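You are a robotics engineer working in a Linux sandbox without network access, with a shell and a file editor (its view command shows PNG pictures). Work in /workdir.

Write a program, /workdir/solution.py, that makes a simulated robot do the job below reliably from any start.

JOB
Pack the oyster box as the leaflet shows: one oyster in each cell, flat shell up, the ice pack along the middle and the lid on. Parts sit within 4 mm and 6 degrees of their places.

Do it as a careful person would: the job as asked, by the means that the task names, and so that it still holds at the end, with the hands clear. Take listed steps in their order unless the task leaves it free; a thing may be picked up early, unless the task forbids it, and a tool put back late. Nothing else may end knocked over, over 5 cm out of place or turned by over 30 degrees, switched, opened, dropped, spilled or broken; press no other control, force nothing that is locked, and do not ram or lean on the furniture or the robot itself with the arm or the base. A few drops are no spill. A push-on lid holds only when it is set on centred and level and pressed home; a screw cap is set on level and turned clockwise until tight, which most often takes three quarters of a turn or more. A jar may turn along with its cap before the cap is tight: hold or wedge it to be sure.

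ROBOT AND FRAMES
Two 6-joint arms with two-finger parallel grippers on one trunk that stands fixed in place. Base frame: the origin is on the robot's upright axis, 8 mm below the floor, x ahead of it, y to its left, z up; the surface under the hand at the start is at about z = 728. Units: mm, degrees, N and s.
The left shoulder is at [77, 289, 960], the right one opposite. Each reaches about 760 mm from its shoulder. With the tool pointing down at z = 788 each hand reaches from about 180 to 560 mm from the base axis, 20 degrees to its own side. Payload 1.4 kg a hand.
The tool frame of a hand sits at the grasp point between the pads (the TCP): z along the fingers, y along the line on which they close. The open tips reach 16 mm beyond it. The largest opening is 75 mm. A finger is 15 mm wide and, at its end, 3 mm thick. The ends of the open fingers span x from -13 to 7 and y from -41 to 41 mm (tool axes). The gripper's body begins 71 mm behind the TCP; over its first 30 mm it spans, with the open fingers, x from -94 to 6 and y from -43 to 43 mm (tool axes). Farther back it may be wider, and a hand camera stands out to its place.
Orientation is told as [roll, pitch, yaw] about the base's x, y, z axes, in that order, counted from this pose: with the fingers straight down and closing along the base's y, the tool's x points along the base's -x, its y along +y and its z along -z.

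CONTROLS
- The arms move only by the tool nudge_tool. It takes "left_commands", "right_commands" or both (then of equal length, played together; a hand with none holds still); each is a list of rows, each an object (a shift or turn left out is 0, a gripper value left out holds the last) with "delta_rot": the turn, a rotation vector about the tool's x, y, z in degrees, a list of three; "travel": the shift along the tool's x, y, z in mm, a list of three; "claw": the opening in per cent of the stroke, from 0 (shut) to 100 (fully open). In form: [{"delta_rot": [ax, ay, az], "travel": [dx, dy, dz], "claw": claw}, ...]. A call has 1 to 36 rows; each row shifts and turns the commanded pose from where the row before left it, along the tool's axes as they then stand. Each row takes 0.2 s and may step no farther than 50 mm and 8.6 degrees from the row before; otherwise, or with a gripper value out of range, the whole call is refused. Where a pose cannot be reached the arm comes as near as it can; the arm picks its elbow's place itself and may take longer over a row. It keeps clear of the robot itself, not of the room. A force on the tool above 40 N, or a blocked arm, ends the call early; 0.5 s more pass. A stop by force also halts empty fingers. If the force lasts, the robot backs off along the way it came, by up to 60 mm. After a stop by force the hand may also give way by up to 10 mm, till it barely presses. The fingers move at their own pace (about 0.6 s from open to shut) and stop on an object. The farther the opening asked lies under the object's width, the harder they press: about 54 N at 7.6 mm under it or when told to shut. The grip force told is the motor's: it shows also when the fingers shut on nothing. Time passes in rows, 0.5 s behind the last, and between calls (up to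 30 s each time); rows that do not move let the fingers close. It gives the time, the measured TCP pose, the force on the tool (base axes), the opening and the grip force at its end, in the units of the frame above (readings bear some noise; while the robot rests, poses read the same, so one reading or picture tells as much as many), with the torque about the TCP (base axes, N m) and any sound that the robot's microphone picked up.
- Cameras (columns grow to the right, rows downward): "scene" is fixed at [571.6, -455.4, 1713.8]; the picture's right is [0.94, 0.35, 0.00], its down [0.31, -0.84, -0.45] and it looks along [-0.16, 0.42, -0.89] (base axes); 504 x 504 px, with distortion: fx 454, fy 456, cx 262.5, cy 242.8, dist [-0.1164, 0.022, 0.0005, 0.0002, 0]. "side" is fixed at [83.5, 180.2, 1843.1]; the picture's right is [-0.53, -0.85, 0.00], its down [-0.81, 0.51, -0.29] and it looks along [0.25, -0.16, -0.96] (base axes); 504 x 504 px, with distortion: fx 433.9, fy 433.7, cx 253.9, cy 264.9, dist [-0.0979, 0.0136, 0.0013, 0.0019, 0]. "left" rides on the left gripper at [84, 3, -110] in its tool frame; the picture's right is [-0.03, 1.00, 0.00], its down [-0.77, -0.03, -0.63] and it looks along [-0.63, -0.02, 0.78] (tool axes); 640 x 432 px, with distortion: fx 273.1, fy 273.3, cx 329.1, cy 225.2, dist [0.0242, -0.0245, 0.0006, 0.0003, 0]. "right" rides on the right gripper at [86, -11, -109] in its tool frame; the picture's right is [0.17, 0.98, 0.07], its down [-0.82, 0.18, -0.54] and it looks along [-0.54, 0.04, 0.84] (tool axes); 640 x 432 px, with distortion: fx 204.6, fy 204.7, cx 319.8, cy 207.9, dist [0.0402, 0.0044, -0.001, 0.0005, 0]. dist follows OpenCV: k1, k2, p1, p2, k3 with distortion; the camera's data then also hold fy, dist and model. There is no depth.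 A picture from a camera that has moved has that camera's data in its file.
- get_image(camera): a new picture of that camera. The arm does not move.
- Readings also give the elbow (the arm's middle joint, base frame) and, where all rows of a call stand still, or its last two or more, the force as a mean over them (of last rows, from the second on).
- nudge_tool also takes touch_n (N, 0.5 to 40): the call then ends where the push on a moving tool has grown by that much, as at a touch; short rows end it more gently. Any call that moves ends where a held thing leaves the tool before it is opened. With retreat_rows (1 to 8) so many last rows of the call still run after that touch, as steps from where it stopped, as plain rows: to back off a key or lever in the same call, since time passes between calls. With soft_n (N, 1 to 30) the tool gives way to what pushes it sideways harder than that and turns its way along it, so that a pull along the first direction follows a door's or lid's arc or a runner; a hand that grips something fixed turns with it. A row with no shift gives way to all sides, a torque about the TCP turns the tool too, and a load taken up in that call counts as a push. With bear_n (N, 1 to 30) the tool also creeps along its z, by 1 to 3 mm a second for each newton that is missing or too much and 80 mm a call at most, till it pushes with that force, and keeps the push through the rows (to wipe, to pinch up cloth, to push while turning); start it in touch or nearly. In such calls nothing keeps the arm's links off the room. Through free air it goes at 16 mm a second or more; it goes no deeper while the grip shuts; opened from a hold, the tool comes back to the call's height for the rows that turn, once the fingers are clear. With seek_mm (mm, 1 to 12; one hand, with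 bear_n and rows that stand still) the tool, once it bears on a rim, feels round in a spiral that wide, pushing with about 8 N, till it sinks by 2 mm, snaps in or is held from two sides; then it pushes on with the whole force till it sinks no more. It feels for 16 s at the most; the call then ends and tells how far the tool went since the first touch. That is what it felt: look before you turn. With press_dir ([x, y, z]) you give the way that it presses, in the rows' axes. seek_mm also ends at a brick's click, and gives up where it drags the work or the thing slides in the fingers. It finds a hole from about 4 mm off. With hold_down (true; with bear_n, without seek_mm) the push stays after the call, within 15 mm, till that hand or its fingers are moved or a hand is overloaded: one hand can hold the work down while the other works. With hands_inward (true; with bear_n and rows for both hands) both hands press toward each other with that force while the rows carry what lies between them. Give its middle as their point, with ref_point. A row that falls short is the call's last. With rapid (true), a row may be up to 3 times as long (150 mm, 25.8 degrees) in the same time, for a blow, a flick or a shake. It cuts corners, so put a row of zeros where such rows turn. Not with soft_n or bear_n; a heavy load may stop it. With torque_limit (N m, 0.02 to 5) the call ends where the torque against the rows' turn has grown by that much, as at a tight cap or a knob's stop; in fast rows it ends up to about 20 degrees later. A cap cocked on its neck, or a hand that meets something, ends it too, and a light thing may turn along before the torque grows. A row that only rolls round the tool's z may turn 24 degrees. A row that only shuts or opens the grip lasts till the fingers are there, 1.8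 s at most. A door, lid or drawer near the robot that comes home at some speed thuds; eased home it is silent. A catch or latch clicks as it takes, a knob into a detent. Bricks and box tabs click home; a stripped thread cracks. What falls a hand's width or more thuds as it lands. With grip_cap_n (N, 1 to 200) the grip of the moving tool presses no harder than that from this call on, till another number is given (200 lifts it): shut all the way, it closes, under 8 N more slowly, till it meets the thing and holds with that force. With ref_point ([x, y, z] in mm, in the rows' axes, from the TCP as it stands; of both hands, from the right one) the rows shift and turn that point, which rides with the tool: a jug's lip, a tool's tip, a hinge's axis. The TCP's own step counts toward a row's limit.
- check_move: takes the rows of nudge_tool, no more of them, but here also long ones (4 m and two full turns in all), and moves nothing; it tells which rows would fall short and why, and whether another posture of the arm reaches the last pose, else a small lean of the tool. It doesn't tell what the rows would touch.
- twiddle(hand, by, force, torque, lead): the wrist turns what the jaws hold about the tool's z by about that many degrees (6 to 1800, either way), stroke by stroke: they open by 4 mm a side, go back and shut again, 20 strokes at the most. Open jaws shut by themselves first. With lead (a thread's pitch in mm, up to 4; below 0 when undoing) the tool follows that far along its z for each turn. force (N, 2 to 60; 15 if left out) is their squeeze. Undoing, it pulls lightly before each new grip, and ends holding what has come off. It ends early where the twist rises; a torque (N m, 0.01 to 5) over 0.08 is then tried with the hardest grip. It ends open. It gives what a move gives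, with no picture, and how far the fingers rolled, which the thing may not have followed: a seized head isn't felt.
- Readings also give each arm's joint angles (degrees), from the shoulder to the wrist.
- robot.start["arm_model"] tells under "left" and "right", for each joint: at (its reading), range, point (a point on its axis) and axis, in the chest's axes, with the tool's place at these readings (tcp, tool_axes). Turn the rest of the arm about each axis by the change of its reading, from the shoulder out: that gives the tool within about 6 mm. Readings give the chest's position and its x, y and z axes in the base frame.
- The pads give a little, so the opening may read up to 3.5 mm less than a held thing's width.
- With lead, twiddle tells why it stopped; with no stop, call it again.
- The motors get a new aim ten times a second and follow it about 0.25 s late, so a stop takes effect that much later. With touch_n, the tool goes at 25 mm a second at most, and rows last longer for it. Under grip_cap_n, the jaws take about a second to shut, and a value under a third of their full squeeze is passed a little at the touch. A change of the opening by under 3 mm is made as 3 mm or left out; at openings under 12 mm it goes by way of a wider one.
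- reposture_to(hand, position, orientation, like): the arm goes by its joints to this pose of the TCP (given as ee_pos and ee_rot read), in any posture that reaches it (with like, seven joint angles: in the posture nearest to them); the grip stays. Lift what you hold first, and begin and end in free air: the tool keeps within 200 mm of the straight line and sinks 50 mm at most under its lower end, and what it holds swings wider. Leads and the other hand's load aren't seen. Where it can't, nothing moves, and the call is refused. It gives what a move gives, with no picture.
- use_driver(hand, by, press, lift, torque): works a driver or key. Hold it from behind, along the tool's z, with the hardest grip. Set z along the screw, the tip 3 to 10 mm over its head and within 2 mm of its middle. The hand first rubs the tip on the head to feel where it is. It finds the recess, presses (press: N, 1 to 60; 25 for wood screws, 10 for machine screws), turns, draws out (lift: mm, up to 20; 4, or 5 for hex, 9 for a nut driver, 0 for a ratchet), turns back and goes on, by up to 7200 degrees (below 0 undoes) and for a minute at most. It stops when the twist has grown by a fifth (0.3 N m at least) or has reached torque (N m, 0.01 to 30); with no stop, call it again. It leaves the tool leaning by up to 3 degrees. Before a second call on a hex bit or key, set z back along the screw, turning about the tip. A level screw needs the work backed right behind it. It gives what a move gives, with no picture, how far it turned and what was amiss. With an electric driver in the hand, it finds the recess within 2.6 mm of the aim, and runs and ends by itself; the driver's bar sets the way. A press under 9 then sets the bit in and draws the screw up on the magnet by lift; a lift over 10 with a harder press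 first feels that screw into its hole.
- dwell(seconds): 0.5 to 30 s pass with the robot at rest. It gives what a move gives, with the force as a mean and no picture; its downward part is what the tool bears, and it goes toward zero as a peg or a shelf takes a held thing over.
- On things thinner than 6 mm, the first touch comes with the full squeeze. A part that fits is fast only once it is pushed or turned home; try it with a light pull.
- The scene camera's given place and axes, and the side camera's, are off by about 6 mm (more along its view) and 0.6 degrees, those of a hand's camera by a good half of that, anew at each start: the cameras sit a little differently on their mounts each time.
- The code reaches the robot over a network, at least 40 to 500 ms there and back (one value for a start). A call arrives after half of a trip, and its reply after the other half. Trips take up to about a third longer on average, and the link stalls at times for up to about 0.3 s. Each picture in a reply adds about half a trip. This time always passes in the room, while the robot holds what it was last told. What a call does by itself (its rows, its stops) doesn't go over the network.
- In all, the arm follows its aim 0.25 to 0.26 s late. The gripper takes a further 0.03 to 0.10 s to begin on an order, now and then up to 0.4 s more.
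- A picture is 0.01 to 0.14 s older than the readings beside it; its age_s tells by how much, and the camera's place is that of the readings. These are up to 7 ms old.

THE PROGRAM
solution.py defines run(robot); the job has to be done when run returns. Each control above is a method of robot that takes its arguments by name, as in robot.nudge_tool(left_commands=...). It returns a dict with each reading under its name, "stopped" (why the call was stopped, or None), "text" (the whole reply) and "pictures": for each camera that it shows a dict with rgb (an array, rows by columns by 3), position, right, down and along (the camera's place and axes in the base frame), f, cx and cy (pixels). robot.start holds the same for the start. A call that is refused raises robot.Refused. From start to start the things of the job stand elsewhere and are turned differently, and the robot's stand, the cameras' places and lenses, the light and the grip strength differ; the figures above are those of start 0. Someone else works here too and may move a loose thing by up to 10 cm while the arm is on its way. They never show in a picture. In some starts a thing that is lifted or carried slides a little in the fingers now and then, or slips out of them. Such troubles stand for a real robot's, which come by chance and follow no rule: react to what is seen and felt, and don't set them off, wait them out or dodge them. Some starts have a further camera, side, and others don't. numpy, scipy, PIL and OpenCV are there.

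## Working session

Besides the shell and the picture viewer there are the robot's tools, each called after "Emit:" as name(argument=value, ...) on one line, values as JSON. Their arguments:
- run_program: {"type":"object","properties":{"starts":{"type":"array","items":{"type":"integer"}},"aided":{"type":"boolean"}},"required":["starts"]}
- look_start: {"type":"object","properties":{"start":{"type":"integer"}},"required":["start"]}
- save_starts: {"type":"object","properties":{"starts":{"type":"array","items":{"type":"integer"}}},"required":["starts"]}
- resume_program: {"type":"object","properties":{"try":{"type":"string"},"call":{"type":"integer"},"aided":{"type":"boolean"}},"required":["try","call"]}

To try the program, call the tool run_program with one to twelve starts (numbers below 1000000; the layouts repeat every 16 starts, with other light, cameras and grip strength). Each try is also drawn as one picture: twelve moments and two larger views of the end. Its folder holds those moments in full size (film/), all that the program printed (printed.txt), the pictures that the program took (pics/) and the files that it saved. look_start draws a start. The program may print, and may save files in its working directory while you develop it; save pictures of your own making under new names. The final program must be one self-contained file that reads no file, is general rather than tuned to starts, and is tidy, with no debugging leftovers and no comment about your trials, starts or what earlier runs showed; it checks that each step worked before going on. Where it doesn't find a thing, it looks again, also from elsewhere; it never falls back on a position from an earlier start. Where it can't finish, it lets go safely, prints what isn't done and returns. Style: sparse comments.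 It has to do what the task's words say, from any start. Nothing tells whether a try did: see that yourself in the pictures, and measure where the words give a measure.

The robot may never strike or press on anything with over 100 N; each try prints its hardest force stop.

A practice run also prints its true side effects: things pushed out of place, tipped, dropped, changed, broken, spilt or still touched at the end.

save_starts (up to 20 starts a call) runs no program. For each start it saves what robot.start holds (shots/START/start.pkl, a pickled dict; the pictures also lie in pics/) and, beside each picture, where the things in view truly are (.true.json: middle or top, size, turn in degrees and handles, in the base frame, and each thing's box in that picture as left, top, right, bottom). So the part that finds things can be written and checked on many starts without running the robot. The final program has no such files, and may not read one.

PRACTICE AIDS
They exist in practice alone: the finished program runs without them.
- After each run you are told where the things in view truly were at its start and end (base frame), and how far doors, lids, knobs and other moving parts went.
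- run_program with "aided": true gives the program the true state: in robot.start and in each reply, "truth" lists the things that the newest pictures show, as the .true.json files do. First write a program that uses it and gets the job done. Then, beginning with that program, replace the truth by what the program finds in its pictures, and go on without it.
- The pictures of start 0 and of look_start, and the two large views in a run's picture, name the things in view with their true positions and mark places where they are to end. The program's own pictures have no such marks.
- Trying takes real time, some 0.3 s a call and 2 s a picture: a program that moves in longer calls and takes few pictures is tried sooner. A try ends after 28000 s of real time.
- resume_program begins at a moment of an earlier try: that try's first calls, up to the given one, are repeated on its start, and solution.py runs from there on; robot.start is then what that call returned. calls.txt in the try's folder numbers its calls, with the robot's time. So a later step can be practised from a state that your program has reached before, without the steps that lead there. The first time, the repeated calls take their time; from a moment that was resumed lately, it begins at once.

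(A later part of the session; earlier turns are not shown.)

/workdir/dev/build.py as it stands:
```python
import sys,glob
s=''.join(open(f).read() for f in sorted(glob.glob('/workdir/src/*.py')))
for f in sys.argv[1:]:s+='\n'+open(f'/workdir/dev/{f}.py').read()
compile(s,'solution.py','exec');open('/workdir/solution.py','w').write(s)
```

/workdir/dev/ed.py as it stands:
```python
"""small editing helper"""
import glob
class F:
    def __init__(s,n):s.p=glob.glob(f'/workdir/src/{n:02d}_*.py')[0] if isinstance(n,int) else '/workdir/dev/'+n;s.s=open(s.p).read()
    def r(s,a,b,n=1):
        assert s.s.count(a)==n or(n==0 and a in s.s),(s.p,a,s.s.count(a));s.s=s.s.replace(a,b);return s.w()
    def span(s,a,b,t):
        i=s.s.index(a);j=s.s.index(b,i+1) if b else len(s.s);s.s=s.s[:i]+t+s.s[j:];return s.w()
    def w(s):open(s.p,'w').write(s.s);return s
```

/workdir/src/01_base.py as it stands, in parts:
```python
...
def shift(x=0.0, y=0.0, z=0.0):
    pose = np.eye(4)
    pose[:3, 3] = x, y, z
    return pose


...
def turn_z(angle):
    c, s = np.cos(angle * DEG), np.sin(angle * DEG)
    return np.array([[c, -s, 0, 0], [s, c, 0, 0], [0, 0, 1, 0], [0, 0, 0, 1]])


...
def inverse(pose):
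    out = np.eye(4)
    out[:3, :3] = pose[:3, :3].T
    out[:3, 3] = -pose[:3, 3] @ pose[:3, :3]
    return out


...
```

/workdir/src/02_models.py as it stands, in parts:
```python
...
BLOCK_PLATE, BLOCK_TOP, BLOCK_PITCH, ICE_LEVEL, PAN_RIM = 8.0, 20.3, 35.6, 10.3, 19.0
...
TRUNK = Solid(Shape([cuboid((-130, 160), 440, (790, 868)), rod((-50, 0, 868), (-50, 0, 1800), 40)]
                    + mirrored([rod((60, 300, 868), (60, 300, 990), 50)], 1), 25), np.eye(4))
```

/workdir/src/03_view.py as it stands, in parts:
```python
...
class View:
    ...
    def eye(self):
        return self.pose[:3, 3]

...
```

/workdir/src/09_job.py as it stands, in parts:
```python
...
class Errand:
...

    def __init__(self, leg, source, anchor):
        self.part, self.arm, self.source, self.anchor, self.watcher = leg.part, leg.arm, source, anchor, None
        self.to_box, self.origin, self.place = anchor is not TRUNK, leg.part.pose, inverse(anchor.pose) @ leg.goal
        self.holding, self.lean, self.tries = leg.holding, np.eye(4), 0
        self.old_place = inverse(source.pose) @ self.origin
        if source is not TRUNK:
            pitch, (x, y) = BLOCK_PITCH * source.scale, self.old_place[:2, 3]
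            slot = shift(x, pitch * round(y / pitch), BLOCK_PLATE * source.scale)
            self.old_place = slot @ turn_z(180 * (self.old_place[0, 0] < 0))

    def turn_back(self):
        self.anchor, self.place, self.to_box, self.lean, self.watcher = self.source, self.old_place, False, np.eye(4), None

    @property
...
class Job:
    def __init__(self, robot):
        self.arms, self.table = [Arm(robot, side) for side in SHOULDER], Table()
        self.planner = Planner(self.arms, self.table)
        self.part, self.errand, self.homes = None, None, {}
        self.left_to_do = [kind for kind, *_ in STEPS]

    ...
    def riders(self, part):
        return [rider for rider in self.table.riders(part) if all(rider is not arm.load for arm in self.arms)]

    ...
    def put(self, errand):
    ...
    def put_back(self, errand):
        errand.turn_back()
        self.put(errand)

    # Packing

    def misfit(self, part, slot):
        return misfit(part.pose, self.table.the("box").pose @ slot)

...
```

View /workdir/runs/035_start78/film.png

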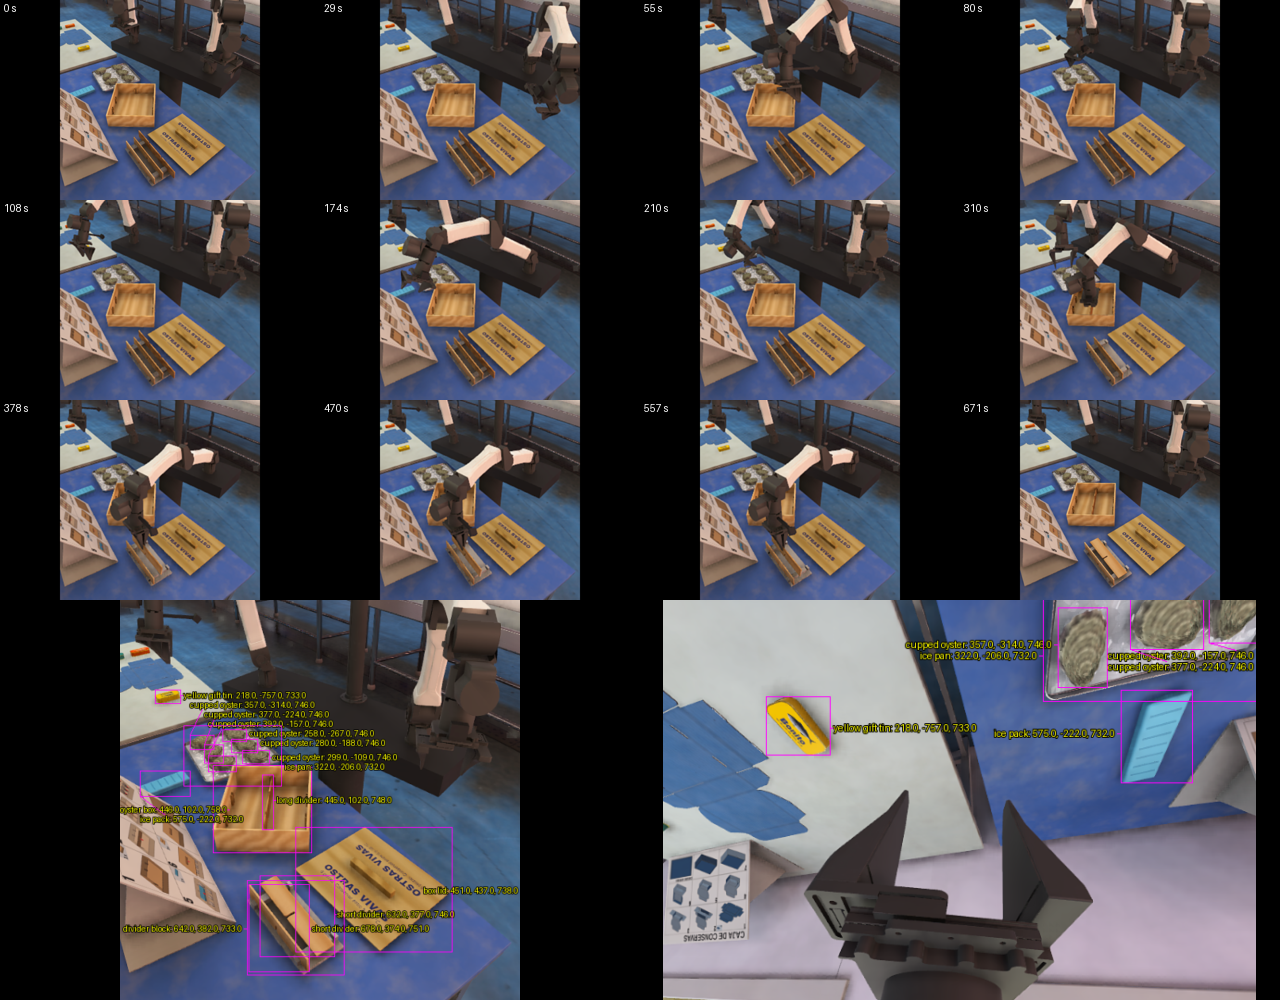

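```bash
cd /workdir/dev; cat ../src/02_models.py; cat al.py | head -40; sed -n 40,95p ../runs/035_start78/out.txt | cut -c1-200
```

```text
# ---------------------------------------------------------------- shapes of the robot and of the things

def mirrored(pieces, *axes):
    for axis in axes:
        pieces = pieces + [piece * np.where(np.arange(3) == axis, -1, 1) for piece in pieces]
    return pieces


def rod(a, b, radius):
    along = unit(np.subtract(b, a))
    first = unit(np.cross(along, np.eye(3)[np.abs(along).argmin()]))
    angles = (np.arange(8)[:, None] + 0.5) * np.pi / 4
    ring = 1.05 * radius * (np.cos(angles) * first + np.sin(angles) * np.cross(along, first))
    return np.vstack([ring + a, ring + b])


def finger_pieces(gap, spare=0.0):
    sections = [[(5, 0, 14.8), (5, 2.8, 14.8), (-6.7, 0, 13.4), (-6.7, 2.8, 13.4)]]
    for z, back, inner, outer in ((-11, -24.6, 0, 6.7), (-47, -57.3, 2.2, 21.7), (-61, -67.3, 2.2, 25.8)):
        sections.append([(x, y, z) for x in (5.5, back - spare) for y in (inner, outer)])
    return mirrored([np.array(a + b) + (0, gap / 2, 0) for a, b in zip(sections, sections[1:])], 1)


@lru_cache(None)
def hand_shape(gap):
    return Shape(finger_pieces(gap, 6) + [
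        prism([(6, -61), (6, -74), (-95, -74), (-95, -57), (-60, -46)], max(43, gap / 2 + 26)),
        cuboid((-94, 6), 43, (-101, -74)), rod((-44, 0, -101), (-44, 0, -195), 31)], 6)


def camera_shape(lens):
    return Shape([rod((-44, 0, -122), lens + (10, 0, -12), 9), cuboid(17, 16, 17) + lens + (8, 0, -11)], 8)


UPPER_ARM_SHAPE = Shape([rod((0, 0, 0), (0, 0, 264), 34), rod((0, -45, 264), (0, 45, 264), 36)], 12)
FOREARM_SHAPE = Shape([rod((0, 0, 0), (70, 0, 60), 38), rod((50, 0, 60), (275, 0, 60), 34)], 12)
WRIST_SHAPE = Shape([rod((0, -36, 0), (0, 36, 0), 31), rod((0, 0, 0), (65, 0, -50), 30),
                     rod((30, 0, -74), (92, 0, -74), 31)], 12)
TOP_SHAPE = Shape([cuboid((0, 1400), 1200, (-100, 0))], 2000)

FLOOR, RIM, DIVIDER_TOP, LID_PLUG, LID_TOP = 6.0, 69.0, 46.0, 8.3, 11.8
BLOCK_PLATE, BLOCK_TOP, BLOCK_PITCH, ICE_LEVEL, PAN_RIM = 8.0, 20.3, 35.6, 10.3, 19.0
OYSTER_RIM, OYSTER_TOP = 19.7, 25.6
CELLS = [(x, y) for x in (-83, 0, 83) for y in (-52, 52)]


def box_pieces():
    wall = [(0, 0), (0, RIM), (-3.5, RIM), (-6, RIM - 2.5), (-6, 0)]
    rib = [(2.5, FLOOR), (8.5, FLOOR), (8.5, 41), (5.2, 41), (2.5, 37)]
    return ([cuboid(129, 108, (0, FLOOR))]
            + mirrored([prism(wall, 108) + (129, 0, 0)], 0)
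            + mirrored([prism(wall, 129)[:, [1, 0, 2]] + (0, 108, 0)], 1)
            + mirrored([prism(rib, 3.5)[:, [1, 0, 2]] + (119.5, 0, 0)], 0, 1)
            + mirrored([piece + (41, 98.5, 0) for piece in mirrored([prism(rib, 3.5)], 0)], 0, 1))


def overturned(pose):
    return pose[..., 2, 2] < 0


def lies_on_side(pose):
    return 0 < pose[2, 2] < np.cos(45 * DEG)


def on_flat_shell(scale):
    """The pose of an overturned oyster in the frame of one that lies properly."""
    return shift(z=OYSTER_TOP * scale) @ turn_x(180)


def on_side(scale, side):
    return shift(z=19.5 * scale) @ turn_x(-55 * side) @ turn_z(10 * side) @ shift(z=-OYSTER_TOP / 2 * scale)


def oyster_pieces():
    angles = np.arange(16) * np.pi / 8
    x, y = 41.3 * np.cos(angles), 24.8 * np.sin(angles) * (1 - 0.3 * np.cos(angles))
    rings = (0, 0.4), (8, 0.8), (OYSTER_RIM, 1), (OYSTER_TOP + 0.025 * x, 0.7)
    return [np.vstack([np.c_[x * size + 0.7, y * size - 0.1, z + 0 * x] for z, size in rings])]


PIECES = {
    "fingers": finger_pieces(STROKE),
    "box": box_pieces(),
    "long divider": [cuboid(122, 2, (0, 20)), cuboid(38.5, 2, (0, 40))] + mirrored([cuboid((43.5, 122), 2, (0, 40))], 0),
    "short divider": [cuboid(101, 2, (20, 40))] + mirrored([cuboid((2.5, 101), 2, (0, 40))], 0),
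    "block": [cuboid(99.6, 46.8, (0, BLOCK_PLATE))]
             + mirrored([cuboid((67, 83), y, (BLOCK_PLATE, BLOCK_TOP)) for y in ((3, 32.6), (38.6, 46.8))], 0, 1),
    "dividers": [cuboid(105, 42, (0, 36))],
    "oyster": oyster_pieces(),
    "ice pack": [np.vstack([cuboid(82.5, 24.5, (2.5, 15.5)), cuboid(80, 27, (2.5, 15.5)), cuboid(80, 24.5, (0, 18))])],
    "lid": [cuboid(122, 101, (0, LID_PLUG)), cuboid(129, 108, (LID_PLUG, LID_TOP)), cuboid(59.5, 7.7, (LID_TOP, 28.7))],
    "leaflet": [prism([(-110, 0), (110, 0), (68, 248)], 210)[:, [1, 0, 2]]],
}


def pan_pieces(x, y):
    return mirrored([cuboid((x - 8, x), y, (0, PAN_RIM))], 0) + mirrored([cuboid(x, (y - 8, y), (0, PAN_RIM))], 1)


@lru_cache(None)
def thing_shape(kind, scale):
    return Shape([piece * scale for piece in PIECES[kind]], {"leaflet": 10, "fingers": 2}.get(kind, 4))


class Solid:
    def __init__(self, shape, pose, berth=0.0):
        self.shape, self.pose, self.berth = shape, pose, berth

    @property
    def middle(self):
        return apply(self.pose, self.shape.middle)

    @property
    def corners(self):
        return apply(self.pose, self.shape.corners)

    def clearance(self, other, enough=30.0):
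        """Roughly the distance between two solids; negative where they overlap."""
        least = enough
        if np.linalg.norm(self.middle - other.middle) < self.shape.radius + other.shape.radius + enough:
            for a, b in ((self, other), (other, self)):
                points = apply(inverse(b.pose) @ a.pose, a.shape.surface)
                points = points[np.all((points > b.shape.low - enough) & (points < b.shape.high + enough), 1)]
                if len(points):
                    least = min(least, b.shape.distance(points).min())
        return least

    def overlaps(self, other):
        return self.clearance(other) < -4 or self.shape is other.shape and np.linalg.norm(self.middle - other.middle) < 15


class Part(Solid):
    """A thing on the table. Its origin is the middle of its underside, and x runs along its length."""

    def __init__(self, kind, scale, pose=None):
        super().__init__(None, pose)
        self.kind, self.pattern, self.shadow_top, self.failed_grasps = kind, None, -np.inf, ()
        self.resize(scale)

    @property
    def aspect(self):
        return "overturned oyster" if self.kind == "oyster" and overturned(self.pose) else self.kind

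    def resize(self, scale):
        self.scale = scale
        if self.kind in PIECES:
            self.shape = thing_shape(self.kind, 1.0 if self.kind == "leaflet" else round(scale, 3))

    def move(self, pose, riders=()):
        change = pose @ inverse(self.pose)
        for each in (self, *riders):
            each.pose = from_twist(to_twist(change @ each.pose))

    def at(self, pose):
        twin = copy(self)
        twin.pose = pose
        return twin


TRUNK = Solid(Shape([cuboid((-130, 160), 440, (790, 868)), rod((-50, 0, 868), (-50, 0, 1800), 40)]
                    + mirrored([rod((60, 300, 868), (60, 300, 990), 50)], 1), 25), np.eye(4))
from off import *
n0=int(sys.argv[1]);ims=[]
for arg in sys.argv[2:]:
  r,N=arg.split(':');N=list(map(int,N.split(',')))
  for n,a,b,V,sc,sp in aligns(r.replace('_','_start')):
    if n in N:
        for v in V:
            im=crop(v,b,sc+[b],n0,1.15);cv2.putText(im,str(n),(3,14),0,.5,(0,255,255),1);ims.append(im)
mont(ims,'/workdir/v/a.png',min(len(ims),max(1,1300//n0)))
114 t326 ck
114 t326  MISFIT 0.00 long divider [-0. -0.  0.  0. -0. -0.]
114 t326 ck
114 t326  GRIP left short divider [636. 382. 731.] x23 p5 r8 to [414.  74. 729.]
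118 t341   align#15 short divider 0.99 168 [ 2.8  0.3  0.1 -0.  -0.  -0.3]
119 t344   steer [7.0 1.1 18.7|0.4 -0.3 0.2] -> [-1.7 0.0 -1.4|-0.0 0.3 -0.1]
120 t344   align#16 short divider 0.99 323 [ 0.3 -0.2 -0.6 -0.  -0.  -0. ]
121 t346   steer [-4.5 1.2 20.8|-0.0 0.4 -0.0] -> [-1.0 -0.8 -0.3|-0.5 0.4 0.1]
122 t347   gap 0.0 -> 3.4 F 51
123 t350  steer [-2.1 0.9 -40.1|-3.2 -0.2 -0.1] -> [1.3 -2.1 5.0|-0.2 -0.6 -0.1]
123 t350  PUT short divider
128 t364   align#17 box 0.95 893 [ 1.   0.4 -0.1 -0.3 -0.1  0.3]
128 t364   align#18 short divider 0.95 214 [-0.5  0.5 -0.8 -0.1 -1.3 -0.5]
128 t364   align#19 short divider 0.95 214 [ 0.1 -0.   0.   0.1 -0.1 -0.2]
128 t364   SAY forced put back
128 t364   PUT short divider
131 t378    align#20 block 0.98 195 [-0.4  0.2  1.5 -0.   0.1 -0.5]
131 t378    align#21 short divider 0.98 84 [ 0.  -0.1  0.4  0.1  0.1 -0.2]
131 t378    align#22 short divider 0.98 84 [-0.  -0.   1.5  0.  -0.5 -0. ]
132 t381    steer [1.9 -1.7 8.9|-0.1 -0.4 0.5] -> [-3.8 -1.4 -0.0|0.5 0.3 -0.0]
133 t381    align#23 block 0.98 193 [ 1.5  0.1  1.4  0.   0.2 -0.1]
133 t381    align#24 short divider 0.98 84 [ 0.   0.   0.4 -0.   0.2  0.1]
133 t381    align#25 short divider 0.98 82 [-0.   0.   1.2 -0.  -0.3 -0. ]
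134 t382    steer [-3.8 -0.3 1.2|0.8 -0.5 0.1] -> [-1.0 0.2 3.2|0.8 0.1 0.1]
135 t384    steer [-1.0 0.2 3.2|0.8 0.1 0.1] -> [5.0 -0.6 10.8|0.5 -1.0 -0.0]
136 t386    steer [5.0 -0.6 10.8|0.5 -1.0 -0.0] -> [-0.5 -0.1 3.2|0.6 -0.2 0.0]
137 t387    steer [-0.5 -0.1 3.2|0.6 -0.2 0.0] -> [6.9 -0.2 14.2|0.6 -1.8 0.1]
138 t389    steer [6.9 -0.2 14.2|0.6 -1.8 0.1] -> [2.5 -1.5 4.5|0.7 -0.5 -0.0]
139 t391    steer [2.5 -1.5 4.5|0.7 -0.5 -0.0] -> [5.4 -1.4 7.5|0.2 -1.2 -0.1]
140 t399     traced [1.7 -3.7 18.1|0.4 -0.4 -0.2]
140 t399    wiggled [1.7 -3.7 18.1|0.4 -0.4 -0.2]
141 t401    steer [0.5 -3.4 -6.5|0.4 0.6 -0.2] -> [-1.9 -3.1 -3.4|0.2 0.6 -0.4]
142 t401    align#26 block 0.99 193 [-0.5  0.4  1.6  0.2  0.1 -0.1]
142 t401    align#27 short divider 0.98 84 [-0.   0.   0.  -0.  -0.3 -0.1]
142 t401    align#28 short divider 0.98 84 [-0.1 -0.   1.   0.  -0.8 -0. ]
143 t402    steer [-2.8 -3.5 -3.3|-0.0 1.0 -0.4] -> [-1.0 -0.8 -1.7|1.0 0.3 0.1]
144 t404    steer [-1.0 -0.8 -1.7|1.0 0.3 0.1] -> [-0.9 -2.9 -0.5|-0.1 0.1 -0.2]
145 t406    steer [-0.9 -2.9 -0.5|-0.1 0.1 -0.2] -> [-2.0 -1.4 -1.4|0.8 0.3 -0.2]
146 t407    steer [-2.0 -1.4 -1.4|0.8 0.3 -0.2] -> [-0.2 -2.3 1.7|-0.1 0.0 -0.3]
147 t409    steer [-0.2 -2.3 1.7|-0.1 0.0 -0.3] -> [3.3 -0.8 5.7|0.6 -1.0 0.0]
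148 t411    steer [3.3 -0.8 5.7|0.6 -1.0 0.0] -> [-0.2 -0.4 -2.0|1.0 0.5 -0.0]
149 t418     traced [4.7 -0.8 17.3|0.4 -1.9 -0.3]
149 t418    wiggled [4.7 -0.8 17.3|0.4 -1.9 -0.3]
150 t420    steer [7.0 -1.4 -7.3|0.4 -1.9 -0.3] -> [-0.8 0.5 0.6|1.1 -0.1 0.1]
151 t420    align#29 block 0.99 193 [-0.8 -0.4  1.3  0.1  0.1  0.1]
151 t420    align#30 short divider 0.98 84 [-0.  -0.   0.1  0.  -0.   0. ]
151 t420    align#31 short divider 0.98 84 [-0.  -0.   0.5  0.  -1.3 -0. ]
152 t422    steer [-0.8 -0.3 1.5|1.1 -0.1 -0.0] -> [5.4 -0.9 11.1|1.1 -1.4 0.0]
153 t424    steer [5.4 -0.9 11.1|1.1 -1.4 0.0] -> [-0.4 -2.0 -1.3|-0.1 0.2 -0.4]
154 t426    steer [-0.4 -2.0 -1.3|-0.1 0.2 -0.4] -> [-2.5 -1.1 -6.2|0.5 0.6 -0.4]
155 t428    steer [-2.5 -1.1 -6.2|0.5 0.6 -0.4] -> [-1.4 -0.0 -0.9|0.9 0.3 0.1]
156 t435     traced [10.2 0.2 19.0|0.8 -2.3 -0.1]
156 t435    wiggled [10.2 0.2 19.0|0.8 -2.3 -0.1]
156 t435 SAY Trying again: the short divider does not go back into the block.
156 t435 ck
156 t435  RECOVER short divider
```

```bash
cd /workdir/dev; cp -r ../src old/src_035; python3 - <<'E'
from ed import *
f=F(9)
f.r('''        self.part, self.arm, self.source, self.anchor, self.watcher = leg.part, leg.arm, source, anchor, None
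        self.to_box, self.origin, self.place = anchor is not TRUNK, leg.part.pose, inverse(anchor.pose) @ leg.goal
        self.holding, self.lean, self.tries = leg.holding, np.eye(4), 0
        self.old_place = inverse(source.pose) @ self.origin
''','''        self.part, self.arm, self.holding, self.origin = leg.part, leg.arm, leg.holding, leg.part.pose
        self.source, self.old_place = source, inverse(source.pose) @ self.origin
        self.target, self.new_place = target, inverse(target.pose) @ leg.goal
        self.set_out()
''')
f.r('def __init__(self, leg, source, anchor):','def __init__(self, leg, source, target):')
f.r('''    def turn_back(self):
        self.anchor, self.place, self.to_box, self.lean, self.watcher = self.source, self.old_place, False, np.eye(4), None
''','''    def head_for(self, anchor, place):
        self.anchor, self.place, self.lean, self.watcher, self.tries = anchor, place, np.eye(4), None, 0
        self.to_box = anchor is not TRUNK and anchor.kind == "box"

    def set_out(self):
        self.head_for(self.target, self.new_place)

    def turn_back(self):
        self.head_for(self.source, self.old_place)
''')
f.r('''        errand.turn_back()
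        self.put(errand)
''','''        errand.turn_back()
        try:
            self.put(errand)
        except Trouble:
            errand.set_out()
            raise
''')
E
grep -n "errand.anchor\|\.origin\|\.tries" ../src/09_job.py; sed -n 25,55p ../src/09_job.py
```

```text
32:        self.part, self.arm, self.holding, self.origin = leg.part, leg.arm, leg.holding, leg.part.pose
33:        self.source, self.old_place = source, inverse(source.pose) @ self.origin
42:        self.anchor, self.place, self.lean, self.watcher, self.tries = anchor, place, np.eye(4), None, 0
182:        if errand.anchor is not TRUNK:
183:            self.sight(errand.anchor, views)
393:        may_turn_back = errand.to_box and not self.planner.in_box(errand.origin)
394:        errand.tries += 1
395:        if may_turn_back and errand.tries > 4:
398:        if overturned(errand.origin):
518:        at_block = self.part in self.riders(block) or self.errand and self.errand.anchor is block
    return shift(*22 * unit(UP - hand[2, 1] * hand[:3, 1])) @ hand


class Errand:
    """A held part on its way to a place, which is given in the frame of the anchor."""

    def __init__(self, leg, source, target):
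        self.part, self.arm, self.holding, self.origin = leg.part, leg.arm, leg.holding, leg.part.pose
        self.source, self.old_place = source, inverse(source.pose) @ self.origin
        self.target, self.new_place = target, inverse(target.pose) @ leg.goal
        self.set_out()
        if source is not TRUNK:
            pitch, (x, y) = BLOCK_PITCH * source.scale, self.old_place[:2, 3]
            slot = shift(x, pitch * round(y / pitch), BLOCK_PLATE * source.scale)
            self.old_place = slot @ turn_z(180 * (self.old_place[0, 0] < 0))

    def head_for(self, anchor, place):
        self.anchor, self.place, self.lean, self.watcher, self.tries = anchor, place, np.eye(4), None, 0
        self.to_box = anchor is not TRUNK and anchor.kind == "box"

    def set_out(self):
        self.head_for(self.target, self.new_place)

    def turn_back(self):
        self.head_for(self.source, self.old_place)

    @property
    def goal(self):
        return self.anchor.pose @ self.place

    @property
```

```bash
cd /workdir/dev; python3 - <<'E'
from ed import *
f=F(9)
f.r('''        at_block = self.part in self.riders(block) or self.errand and self.errand.anchor is block
        parts = [block] if at_block else [box] if self.errand else []
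''','''        parts = [block] if self.part in self.riders(block) else [box] if self.errand else []
''')
f.r('''        self.set_out()
        if source is not TRUNK:
            pitch, (x, y) = BLOCK_PITCH * source.scale, self.old_place[:2, 3]
            slot = shift(x, pitch * round(y / pitch), BLOCK_PLATE * source.scale)
            self.old_place = slot @ turn_z(180 * (self.old_place[0, 0] < 0))
''','''        if source is not TRUNK:
            pitch, (x, y) = BLOCK_PITCH * source.scale, self.old_place[:2, 3]
            slot = shift(x, pitch * round(y / pitch), BLOCK_PLATE * source.scale)
            self.old_place = slot @ turn_z(180 * (self.old_place[0, 0] < 0))
        self.set_out()
''')
E
python3 build.py hooks x_1 x_6; cat ../src/01_base.py ../src/03_view.py ../src/04_fit.py
```

```text
"""Packs the oyster box: long divider, short dividers, six oysters, ice pack, lid.

Poses are 4 x 4 matrices in the base frame; lengths are in mm and angles in degrees.
"""
import itertools
from collections import namedtuple
from contextlib import suppress
from copy import copy
from functools import lru_cache

import cv2
import numpy as np
from scipy.linalg import block_diag
from scipy.ndimage import gaussian_filter, gaussian_filter1d
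from scipy.optimize import linear_sum_assignment
from scipy.sparse import csr_matrix
from scipy.spatial import ConvexHull
from scipy.spatial.transform import Rotation

DEG = np.pi / 180
UP = np.array([0.0, 0.0, 1.0])


class Trouble(Exception):
    """A step did not work out; the things have to be looked at afresh."""


# ---------------------------------------------------------------- geometry

def shift(x=0.0, y=0.0, z=0.0):
    pose = np.eye(4)
    pose[:3, 3] = x, y, z
    return pose


def turn_x(angle):
    c, s = np.cos(angle * DEG), np.sin(angle * DEG)
    return np.array([[1, 0, 0, 0], [0, c, -s, 0], [0, s, c, 0], [0, 0, 0, 1]])


def turn_y(angle):
    c, s = np.cos(angle * DEG), np.sin(angle * DEG)
    return np.array([[c, 0, s, 0], [0, 1, 0, 0], [-s, 0, c, 0], [0, 0, 0, 1]])


def turn_z(angle):
    c, s = np.cos(angle * DEG), np.sin(angle * DEG)
    return np.array([[c, -s, 0, 0], [s, c, 0, 0], [0, 0, 1, 0], [0, 0, 0, 1]])


def raised(pose, height):
    return shift(z=height) @ pose


def inverse(pose):
    out = np.eye(4)
    out[:3, :3] = pose[:3, :3].T
    out[:3, 3] = -pose[:3, 3] @ pose[:3, :3]
    return out


def apply(pose, points):
    return np.asarray(points, float) @ pose[:3, :3].T + pose[:3, 3]


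def from_twist(twist):
    pose = shift(*twist[:3])
    pose[:3, :3] = cv2.Rodrigues(np.asarray(twist[3:], float) * DEG)[0]
    return pose


def to_twist(pose):
    return np.r_[pose[:3, 3], Rotation.from_matrix(pose[:3, :3]).as_rotvec() / DEG]


def difference(a, b):
    """Distance and angle between two poses."""
    cosine = (np.sum(a[:3, :3] * b[:3, :3]) - 1) / 2
    return np.linalg.norm(a[:3, 3] - b[:3, 3]), np.arccos(min(1, max(-1, cosine))) / DEG


def between(a, b, length, angle):
    """Poses on the straight way from a (left out) to b, in steps of at most this size."""
    twist = to_twist(inverse(a) @ b)
    count = int(max(np.linalg.norm(twist[:3]) / length, np.linalg.norm(twist[3:]) / angle)) + 1
    return [a @ from_twist(twist * (k + 1) / count) for k in range(count)]


def yaw_of(pose):
    return np.arctan2(pose[1, 0], pose[0, 0]) / DEG


def levelled(pose, height):
    return shift(*pose[:2, 3], height) @ turn_z(yaw_of(pose))


def unit(vectors):
    return vectors / np.maximum(np.linalg.norm(vectors, axis=-1, keepdims=True), 1e-9)


def cuboid(x, y, z):
    """Corners of a box; each side is given as a span or as a half length."""
    return np.array(list(itertools.product(*[(-s, s) if np.isscalar(s) else s for s in (x, y, z)])), float)


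def prism(outline, half_thickness):
    return np.array([(x, y, z) for x, z in outline for y in (-half_thickness, half_thickness)], float)


class Shape:
    """A solid made of convex pieces, with sample points along its edges."""

    def __init__(self, pieces, spacing=4.0):
        self.planes, self.starts, corners, samples = [], [], [], []
        for piece in pieces:
            hull = ConvexHull(piece)
            corners.append(hull.points[hull.vertices])
            self.starts.append(len(self.planes))
            self.planes.extend(np.unique(hull.equations.round(5), axis=0))
            for face, (simplex, neighbours) in enumerate(zip(hull.simplices, hull.neighbors)):
                for k, other in enumerate(neighbours):
                    n1, n2 = hull.equations[face, :3], hull.equations[other, :3]
                    if other < face or n1 @ n2 > 0.99999:
                        continue
                    a, b = hull.points[np.delete(simplex, k)]
                    count = max(1, round(np.linalg.norm(b - a) / spacing))
                    samples += [(a + (b - a) * (i + 0.5) / count, unit(b - a), n1, n2) for i in range(count)]
        self.planes, self.pieces, self.corners = np.array(self.planes), corners, np.vstack(corners)
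        points, tangents, n1, n2 = np.array(samples).transpose(1, 0, 2)
        cosine = np.sum(n1 * n2, 1)[:, None]
        real = np.ones(len(points), bool)
        if len(pieces) > 1:
            for a, b in ((n1, n2), (n2, n1)):
                real &= self.distance(points + 0.5 * unit(b - cosine * a) - 0.001 * a) > 0
        self.points, self.tangents, self.faces = points[real], tangents[real], (n1[real], n2[real])
        self.sharp = cosine[real, 0] < 0.6
        self.surface = np.vstack([self.corners, self.points])
        self.low, self.high = self.corners.min(0), self.corners.max(0)
        self.middle = (self.low + self.high) / 2
        self.radius = np.linalg.norm(self.corners - self.middle, axis=1).max()

    def distance(self, points):
        """Lower bound of the distance to the solid; negative inside."""
        height = points @ self.planes[:, :3].T + self.planes[:, 3]
        return np.maximum.reduceat(height, self.starts, axis=1).min(1)

    def hides(self, eye, points):
        rays = points - eye
        hidden = np.zeros(len(points), bool)
        near = np.linalg.norm(np.cross(unit(rays), self.middle - eye), axis=1) < self.radius
        if near.any():
            rate = rays[near] @ self.planes[:, :3].T + 1e-9
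            when = -(self.planes[:, :3] @ eye + self.planes[:, 3] + 0.05) / rate
            enter = np.maximum.reduceat(np.where(rate < 0, when, 0), self.starts, axis=1)
            leave = np.minimum.reduceat(np.where(rate > 0, when, 1), self.starts, axis=1)
            hidden[near] = (np.maximum(enter, 0) < np.minimum(leave, 1)).any(1)
        return hidden


# ---------------------------------------------------------------- arm kinematics

DOWN = np.diag([-1.0, 1.0, -1.0, 1.0])
SHOULDER = {"left": shift(60, 300, 960), "right": shift(60, -300, 960)}
UPPER_ARM, FOREARM, WRIST_DROP = 264.0, (245.0, 60.0), 74.0
FLANGE_TO_TOOL = shift(-44, 0, -166.3) @ DOWN
JOINT_LOW = np.array([-135, -75, 28, -85, -84, -114.0])
JOINT_HIGH = np.array([135, 112, 165, 85, 84, 114.0])
MOTOR_GAIN = np.array([80, 80, 80, 10, 10, 10]) * DEG
STROKE = 75.0


def link_poses(side, q):
    """Frames of the upper arm, forearm, wrist and tool."""
    upper = SHOULDER[side] @ turn_z(q[0]) @ shift(20) @ turn_y(q[1])
    fore = upper @ shift(z=UPPER_ARM) @ turn_y(q[2] - 90)
    wrist = fore @ shift(FOREARM[0], 0, FOREARM[1]) @ turn_y(q[3] - 90)
    return np.array([upper, fore, wrist, wrist @ shift(z=-WRIST_DROP) @ turn_x(q[4]) @ turn_z(q[5]) @ FLANGE_TO_TOOL])


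def forward(side, q):
    return link_poses(side, q)[-1]


def backward(side, poses):
    """Joint angles for one tool pose or an array of them; NaN where it is too far away."""
    flange = inverse(SHOULDER[side]) @ poses @ inverse(FLANGE_TO_TOOL)
    x, y, z = np.moveaxis(flange[..., :3, :], (-2, -1), (0, 1))
    heading = np.arctan2(y[3], x[3])
    x, y = np.cos(heading) * x + np.sin(heading) * y, np.cos(heading) * y - np.sin(heading) * x
    pitch = np.arctan2(x[2], z[2])
    out, up = x[3] + WRIST_DROP * np.sin(pitch) - 20, z[3] + WRIST_DROP * np.cos(pitch)
    fore = np.hypot(*FOREARM)
    cosine = (out ** 2 + up ** 2 - UPPER_ARM ** 2 - fore ** 2) / (2 * UPPER_ARM * fore)
    bend = np.arccos(np.where(np.abs(cosine) <= 1, cosine, np.nan))
    shoulder = np.arctan2(out, up) - np.arctan2(fore * np.sin(bend), UPPER_ARM + fore * cosine)
    elbow = bend + np.arctan2(FOREARM[1], FOREARM[0])
    return np.stack([heading, shoulder, elbow, pitch + np.pi - shoulder - elbow,
                     -np.arcsin(np.clip(y[2], -1, 1)), np.arctan2(y[0], y[1])], -1) / DEG


def joint_room(q):
    """Degrees to the nearest joint limit; negative where the arm cannot go."""
    return np.nan_to_num(np.minimum(q - JOINT_LOW, JOINT_HIGH - q).min(-1), nan=-99)


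def gravity_torque(q):
    shoulder, fore, pitch = np.moveaxis(np.cumsum(q[..., 1:4], -1) - (0, 14, 180), -1, 0) * DEG
    roll = q[..., 4] * DEG
    wrist = (0.9 + 0.6 * np.cos(roll)) * np.sin(pitch) - 0.1 * np.cos(pitch)
    elbow = wrist - 4.9 * np.sin(fore)
    none = np.zeros_like(roll)
    return np.stack([none, elbow - 8.4 * np.sin(shoulder), elbow, wrist, 0.6 * np.sin(roll) * np.cos(pitch), none], -1)


# Rows: joint zero errors, give per N m, error at the shoulder, error at the tool.
ERROR_MEAN = np.array([[0] * 6, [0.31, 0.04, 0.04, 0.58, 0.65, 0.55], [0, 0, 0, 0, -0.8, 0], [0] * 6])
ERROR_SPREAD = np.array([[2.2, 0.7, 0.7, 3, 1.5, 3], [0.08, 0.03, 0.04, 0.15, 0.2, 0.15],
                         [15, 8, 8, 0.5, 0.6, 3], [4, 3, 4, 0.4, 0.4, 0.4]])
MID_POSTURE = backward("left", shift(400, 300, 800) @ DOWN)
ELBOW_PLAY = 0.15


def faded(side, error, q):
    """The error at the shoulder, in the base frame. Only part of it shows where the elbow is nearly straight."""
    heading, shoulder, bend = np.moveaxis(q[..., :3] - (0, 0, 14), -1, 0) * DEG
    x, y, z = error[:3, 3] @ error[:3, :3]
    outward = np.sin(shoulder + bend / 2) * (x * np.cos(heading) + y * np.sin(heading)) + np.cos(shoulder + bend / 2) * z
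    limit = 2 * UPPER_ARM * (np.cos((bend - np.copysign(ELBOW_PLAY, outward)) / 2) - np.cos(bend / 2))
    share = (np.abs(limit) / np.maximum(np.abs(limit), np.abs(outward)))[..., None, None]
    change = SHOULDER[side] @ error @ inverse(SHOULDER[side]) - np.eye(4)
    return np.eye(4) + share * change + share * (share - 1) / 2 * (change @ change)


def true_links(side, errors, q, lag=0.0):
    """Where the links really are when the motors read q and trail their aim by lag."""
    q = q + errors[0] - errors[1] * (gravity_torque(q) + MOTOR_GAIN * lag)
    *links, tool = faded(side, from_twist(errors[2]), q) @ link_poses(side, q)
    return links + [tool @ from_twist(errors[3])]


# ---------------------------------------------------------------- pictures

PIXEL = 1 / 230
TABLE_GREEN = 95


def camera_pose(picture):
    pose = shift(*picture["position"])
    pose[:3, :3] = Rotation.from_matrix(np.c_[picture["right"], picture["down"], picture["along"]]).as_matrix()
    return pose


def sample(image, pixels):
    """Bilinear values of an image at (column, row) positions of any shape."""
    flat = pixels.reshape(-1, 2).astype(np.float32)
    padded = np.zeros((len(flat) // 1024 + 1, 1024, 2), np.float32)
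    padded.reshape(-1, 2)[:len(flat)] = flat
    values = cv2.remap(image, padded, None, cv2.INTER_LINEAR, borderMode=cv2.BORDER_REPLICATE)
    return values.reshape((-1,) + image.shape[2:])[:len(flat)].reshape(pixels.shape[:-1] + image.shape[2:])


def hidden(eye, points, solids):
    result = np.zeros(len(points), bool)
    for solid in solids:
        back = inverse(solid.pose)
        result[~result] = solid.shape.hides(apply(back, eye), apply(back, points[~result]))
    return result


class View:
    """A picture with its camera."""

    def __init__(self, picture):
        self.rgb, self.pose = np.ascontiguousarray(picture["rgb"]), camera_pose(picture)
        self.focal = np.array([picture["f"], picture.get("fy", picture["f"])])
        self.centre = np.array([picture["cx"], picture["cy"]])
        self.distortion = np.array(picture.get("dist", [0.0] * 5), float)
        self.size = np.array(self.rgb.shape[1::-1])
        self.free = np.ones(self.size[::-1] // 4 + 1, bool)
        self.arm = self.q = self.lag = None

    @property
    def eye(self):
        return self.pose[:3, 3]

    def project(self, points):
        local = (points - self.eye) @ self.pose[:3, :3]
        depth = np.maximum(local[..., 2], 1e-3)
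        x, y = np.clip(local[..., 0] / depth, -9, 9), np.clip(local[..., 1] / depth, -9, 9)
        k1, k2, p1, p2, k3 = self.distortion
        r2 = np.minimum(x * x + y * y, 3.0)
        gain = 1 + r2 * (k1 + r2 * (k2 + r2 * k3))
        return np.stack([x * gain + 2 * p1 * x * y + p2 * (r2 + 2 * x * x),
                         y * gain + 2 * p2 * x * y + p1 * (r2 + 2 * y * y)], -1) * self.focal + self.centre

    def rays(self, pixels):
        """Unit directions in the camera's own axes."""
        matrix = np.array([[self.focal[0], 0, self.centre[0]], [0, self.focal[1], self.centre[1]], [0, 0, 1]])
        flat = cv2.undistortPointsIter(np.array(pixels, float).reshape(-1, 1, 2), matrix, self.distortion,
                                       None, None, (3, 30, 1e-6)).reshape(-1, 2)
        return unit(np.c_[flat, np.ones(len(flat))])

    def mask(self, solids, margin=1):
        """Leaves out the pixels that these solids cover."""
        grid = np.indices(self.free.shape).reshape(2, -1).T[:, ::-1] * 4 + 1.5
        far = apply(self.pose, 3000 * self.rays(grid))
        covered = hidden(self.eye, far, solids).reshape(self.free.shape).astype(np.uint8)
        self.free = cv2.dilate(covered, np.ones((2 * margin + 1,) * 2)) == 0

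    def contains(self, pixels):
        inside = np.all((pixels > 3) & (pixels < self.size - 4), axis=-1)
        inside &= np.sum(((pixels - self.centre) / self.focal) ** 2, -1) < 2.25
        cells = (pixels * inside[..., None] // 4).astype(int)
        return inside & self.free[cells[..., 1], cells[..., 0]]

    def sees(self, points, solids):
        seen = self.contains(self.project(points))
        seen[seen] = ~hidden(self.eye, points[seen], solids)
        return seen

    def grain(self, point):
        """How many mm of a level surface one pixel spans there."""
        ray = self.eye - point
        return ray @ ray / (abs(ray[2]) * self.focal[0]) if self.contains(self.project(point[None]))[0] else np.inf

    def slopes(self, points, normals):
        """How far each point's picture moves along its normal per mm of the point."""
        here = self.project(points)
        return np.stack([np.sum((self.project(points + 0.1 * e) - here) * normals, 1) * 10 for e in np.eye(3)], 1)


# ---------------------------------------------------------------- fitting shapes to edges

def ramp(value, zero, one):
    return np.clip((value - zero) / (one - zero), 0, 1)


def likeness(kind, colour):
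    """How well colours suit a kind of thing, from 0 to 1."""
    red, green, blue = np.moveaxis(colour.astype(np.float32) + 8, -1, 0)
    warmth = np.log(red / blue)
    if kind == "fingers":
        return 0.6 + 0.4 * ramp(np.maximum(red, blue), 130, 80)
    if kind == "ice pack":
        return ramp(warmth, 0.08, -0.2) * (0.25 + 0.75 * ramp(green, 0.9 * TABLE_GREEN, 1.45 * TABLE_GREEN))
    if kind == "ice":
        return ramp(np.abs(warmth - 0.03), 0.4, 0.25) * ramp(blue, 85, 115)
    if kind == "oyster":
        return ramp(warmth, -0.1, 0.15) * ramp(np.log(red / green), 0.32, 0.2) * ramp(blue, 165, 110)
    if kind == "overturned oyster":
        return ramp(warmth, 0.02, 0.14) * ramp(warmth, 0.65, 0.45) * ramp(blue, 35, 70)
    if kind in ("block", "leaflet"):
        return ramp(warmth, -0.4, -0.1)
    return ramp(warmth, -0.1, 0.4)


class Edges:
    """The edge points of a part that a view can see."""

    def __init__(self, view, part, scene):
        shape = part.shape
        toward = unit(apply(inverse(part.pose), view.eye) - shape.points)
        first, second = (np.sum(toward * normal, 1) for normal in shape.faces)
        outline = first * second < 0
        lit = apply(part.pose, shape.points)[:, 2] > part.shadow_top
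        chosen = np.flatnonzero((outline | (shape.sharp & (first > 0.05) & (second > 0.05))) & lit)
        lifted = apply(part.pose, shape.points[chosen] + 0.6 * toward[chosen])
        chosen = chosen[view.sees(lifted, [part] + [other for other in scene if other is not part])]
        self.view, self.part, self.local, self.outline = view, part, shape.points[chosen], outline[chosen]
        self.points = apply(part.pose, self.local)
        self.pixels = view.project(self.points)
        along = view.project(apply(part.pose, self.local + shape.tangents[chosen])) - self.pixels
        self.length = np.clip(np.linalg.norm(along, axis=1), 0, 1.5)
        self.along = unit(along)
        outward = view.project(apply(part.pose, self.local + sum(n[chosen] for n in shape.faces))) - self.pixels
        normals = self.along[:, ::-1] * [1, -1]
        self.normals = normals * np.where(np.sum(normals * outward, 1) < 0, -1, 1)[:, None]
        self.slopes = view.slopes(self.points, self.normals)
        self.offsets = self.weights = np.zeros((0, 5))

    def search(self, reach):
        """Finds the strongest colour steps across each edge point, up to this many mm away."""
        if not len(self.points):
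            return self
        half = int(np.clip(reach * np.linalg.norm(self.slopes, axis=1).max(), 2, 40)) + 3
        steps = np.arange(-half, half + 0.1, 0.5)
        grid = self.pixels[:, None] + steps[:, None] * self.normals[:, None]
        image = self.view.rgb.astype(np.float32)
        colour = sum(sample(image, grid + k * self.along[:, None]) for k in (-1.5, -0.5, 0.5, 1.5)) / 4
        change = np.linalg.norm(gaussian_filter1d(colour, 1.2, axis=1, order=1), axis=2)
        change *= 200 / (colour.max(2) + 60)
        before, after = np.roll(change, 1, 1), np.roll(change, -1, 1)
        peak = (change > before) & (change >= after) & self.view.contains(grid) & (np.abs(steps) <= half - 2)
        suits = likeness(self.part.aspect, colour)
        inner, outer = np.roll(suits, 3, 1), np.roll(suits, -3, 1)
        fitting = np.where(self.outline[:, None], inner * np.clip(0.5 + inner - outer, 0, 1), 0.5 * inner * outer)
        strength = peak * fitting * change ** 2 / (change ** 2 + 16)
        best = np.argsort(-strength, 1)[:, :5]
        refined = steps + 0.25 * (after - before) / np.maximum(2 * change - before - after, 1e-6) * peak
        self.offsets, self.weights = np.take_along_axis(refined, best, 1), np.take_along_axis(strength, best, 1)
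        return self

    def jacobian(self, frame):
        """Pixels along the normals per unit of a twist in this frame."""
        slopes = self.slopes @ frame[:3, :3]
        return np.c_[slopes, np.cross(apply(inverse(frame), self.points), slopes) * DEG]

    def leeway(self):
        """By how many pixels the true outline may miss that of the shape."""
        millimetre = np.linalg.norm(self.slopes, axis=1, keepdims=True)
        pixels, millimetres = {"oyster": (2.2, 1.3), "ice pack": (1.3, 0.9)}.get(self.part.kind, (1.3, 0))
        return np.maximum(pixels, millimetres * millimetre)

    def nearest(self, width):
        return nearest_steps(self.offsets, self.weights, np.zeros(len(self.offsets)), width)


def nearest_steps(offsets, weights, moved, width):
    votes = weights * np.exp(-0.5 * np.minimum(((offsets - moved[..., None]) / width) ** 2, 60))
    return offsets[np.arange(len(offsets)), votes.argmax(-1)], votes.max(-1)


def best_twist(edges, frame, spread, guess, tries):
    """The twist in a frame that puts the most edge points on colour steps, given a prior around guess."""
    jacobian = np.vstack([e.jacobian(frame) for e in edges]) * spread
    offsets, weights = np.vstack([e.offsets for e in edges]), np.vstack([e.weights * e.length[:, None] for e in edges])
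    stride = len(offsets) * tries // 24000 + 1
    jacobian, offsets, weights = jacobian[::stride], offsets[::stride], weights[::stride] * stride
    centre = guess / spread
    x = np.zeros((tries, 6))
    x[1:] = centre + np.random.default_rng(0).normal(size=(tries - 1, 6))
    widest = max(1.5, 0.4 * np.sqrt(np.mean(np.sum(jacobian ** 2, 1)))) if tries > 1 else 1.2
    for width in np.geomspace(widest, 0.7, 8):
        target, votes = nearest_steps(offsets, weights, x @ jacobian.T, width)
        weighted = jacobian.T * (votes / width ** 2)[:, None]
        x = np.linalg.solve(weighted @ jacobian + np.eye(6), weighted @ target[..., None] + centre[:, None])[..., 0]
    votes = nearest_steps(offsets, weights, x @ jacobian.T, 0.9)[1]
    return x[np.argmax(votes.sum(1) - 0.7 * np.sum((x - centre) ** 2, 1))] * spread


Fit = namedtuple("Fit", "share length")


def support(parts, views, scene):
    """The share of the parts' visible outline that lies on colour steps, and that outline's length in points."""
    edges = [Edges(view, part, scene).search(3) for view in views for part in parts]
    votes = np.concatenate([e.nearest(e.leeway())[1][e.outline] for e in edges])
    length = np.concatenate([e.length[e.outline] for e in edges])
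    return Fit(float(np.minimum(4 * votes, 1) @ length / (length.sum() + 2)), float(length.sum()))


def align(part, views, scene, spread, tries=40, riders=()):
    """Moves the part and its riders onto their edges; spread is the doubt about its pose, in its own axes."""
    spread, prior = np.array(spread, float), part.pose
    reach = 2.5 * (spread[:3].max() + spread[3:].max() * DEG * part.shape.radius * 0.7)
    scene = [other for other in scene if other is not part] + [part, *riders]
    for count, distance in ((tries, reach), (1, 3)):
        edges = [Edges(view, each, scene).search(distance) for view in views for each in (part, *riders)]
        if sum(len(e.points) for e in edges) < 8:
            return Fit(0.0, 0.0)
        twist = best_twist(edges, part.pose, spread, to_twist(inverse(part.pose) @ prior), count)
        part.move(part.pose @ from_twist(twist), riders)
    return support([part, *riders], views, scene)


def register(view, parts, scene, spread, tries=30):
    """Corrects the view's camera pose so that parts of known pose lie on their edges."""
    spread, prior = np.array(spread, float), view.pose
    reach = 2.5 * (spread[2] + spread[3] * DEG * np.linalg.norm(parts[0].middle - view.eye))
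    for count, distance in ((tries, reach), (1, 3)):
        edges = [Edges(view, part, scene).search(distance) for part in parts]
        if sum(len(e.points) for e in edges) >= 20:
            twist = best_twist(edges, view.pose, spread, to_twist(inverse(prior) @ view.pose), count)
            view.pose = view.pose @ inverse(from_twist(twist))


class Pattern:
    """The growth rings on the oysters' flat shells. They tell a pose even where the outline is too dark to see."""

    def __init__(self, oysters, views, scene):
        shape = oysters[0].shape
        grid = np.dstack(np.meshgrid(*[np.arange(a, b, 1.2) for a, b in zip(shape.low[:2], shape.high)], indexing="ij"))
        roof = shape.planes[shape.planes[:, 2] > 0.1]
        self.points = np.dstack([grid, np.min(-(grid @ roof[:, :2].T + roof[:, 3]) / roof[:, 2], -1)])
        self.top = covers(shape.corners, grid, 2.5)
        sights = [(part.pose, view, [other for other in scene if other is not part])
                  for part in oysters for view in sorted(views, key=lambda view: view.grain(part.middle))[:4]]
        self.learn(sights)
        self.learn([(self.match(pose, view, rest, level(1.5, 1, 1.5))[0], view, rest) for pose, view, rest in sights])

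    def learn(self, sights):
        self.marks = sum(self.relief(view, pose[None], self.seen(view, pose, rest))[0] for pose, view, rest in sights)

    def seen(self, view, pose, scene):
        seen = view.sees(apply(pose, self.points.reshape(-1, 3)), scene).reshape(self.top.shape)
        return self.top & (cv2.erode(seen.astype(np.uint8), np.ones((3, 3))) > 0)

    def relief(self, view, poses, mask):
        """The fine changes of brightness over the top, for each of these poses."""
        def blurred(values, width):
            return gaussian_filter(values * mask, (0, width, width)) / (gaussian_filter(1.0 * mask, width) + 1e-6)

        points = self.points @ poses[:, None, :3, :3].swapaxes(2, 3) + poses[:, None, None, :3, 3]
        brightness = np.log(sample(view.rgb.mean(2).astype(np.float32), view.project(points)) + 10)
        fine = blurred(brightness, 0.7) - blurred(brightness, 2.5)
        return mask * fine / np.sqrt(blurred(fine ** 2, 4) + 1e-4)

    def match(self, pose, view, scene, spread):
        """The pose nearby at which the rings agree best with the view, and how well, up to 1."""
        random = np.random.default_rng(0)
        centre, scatter, best = np.zeros(6), np.eye(6), 0.0
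        for count in (500, 200, 100, 100, 100, 100, 100):
            mask = self.seen(view, pose @ from_twist(centre * spread), scene)
            if mask.sum() < 300:
                return pose, 0.0
            tries = random.multivariate_normal(centre, scatter, count)
            marks = self.relief(view, pose @ [from_twist(twist) for twist in tries * spread], mask)[:, mask]
            agreement = unit(marks) @ unit(self.marks[mask])
            elite = np.argsort(0.004 * np.sum(tries ** 2, 1) - agreement)[:12]
            centre, best = tries[elite].mean(0), agreement[elite[0]]
            scatter = np.cov(tries[elite].T) + 0.08 * scatter
        return pose @ from_twist(centre * spread), best


def recognise(part, views, scene, spread, tries=40, riders=()):
    """Like align, but by the part's pattern if that is known and shows; such a fit counts for more."""
    if part.pattern and not overturned(part.pose):
        view = min(views, key=lambda view: view.grain(part.middle))
        pose, agreement = part.pattern.match(part.pose, view, scene, spread)
        if agreement > 0.45:
            part.pose = pose
            return Fit(1 + agreement, 100.0)
    return align(part, views, scene, spread, tries, riders)


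def edge_equations(views, parts, scene, width):
    """Normal equations for a twist of each view and for a twist and a growth in per cent of each part."""
    size = 6 * len(views) + 7 * len(parts)
    matrix, vector = np.zeros((size, size)), np.zeros(size)
    for (i, view), (j, part) in itertools.product(enumerate(views), enumerate(parts)):
        edges = Edges(view, part, scene).search(3 * width)
        offsets, votes = edges.nearest(width)
        growth = np.sum(edges.slopes * (edges.points - part.pose[:3, 3]), 1) / 100
        jacobian = np.c_[-edges.jacobian(view.pose), edges.jacobian(part.pose), growth]
        weighted = jacobian.T * votes * edges.length / width ** 2
        index = np.r_[6 * i + np.arange(6), 6 * len(views) + 7 * j + np.arange(7)]
        matrix[np.ix_(index, index)] += weighted @ jacobian
        vector[index] += weighted @ offsets
    return matrix, vector
```

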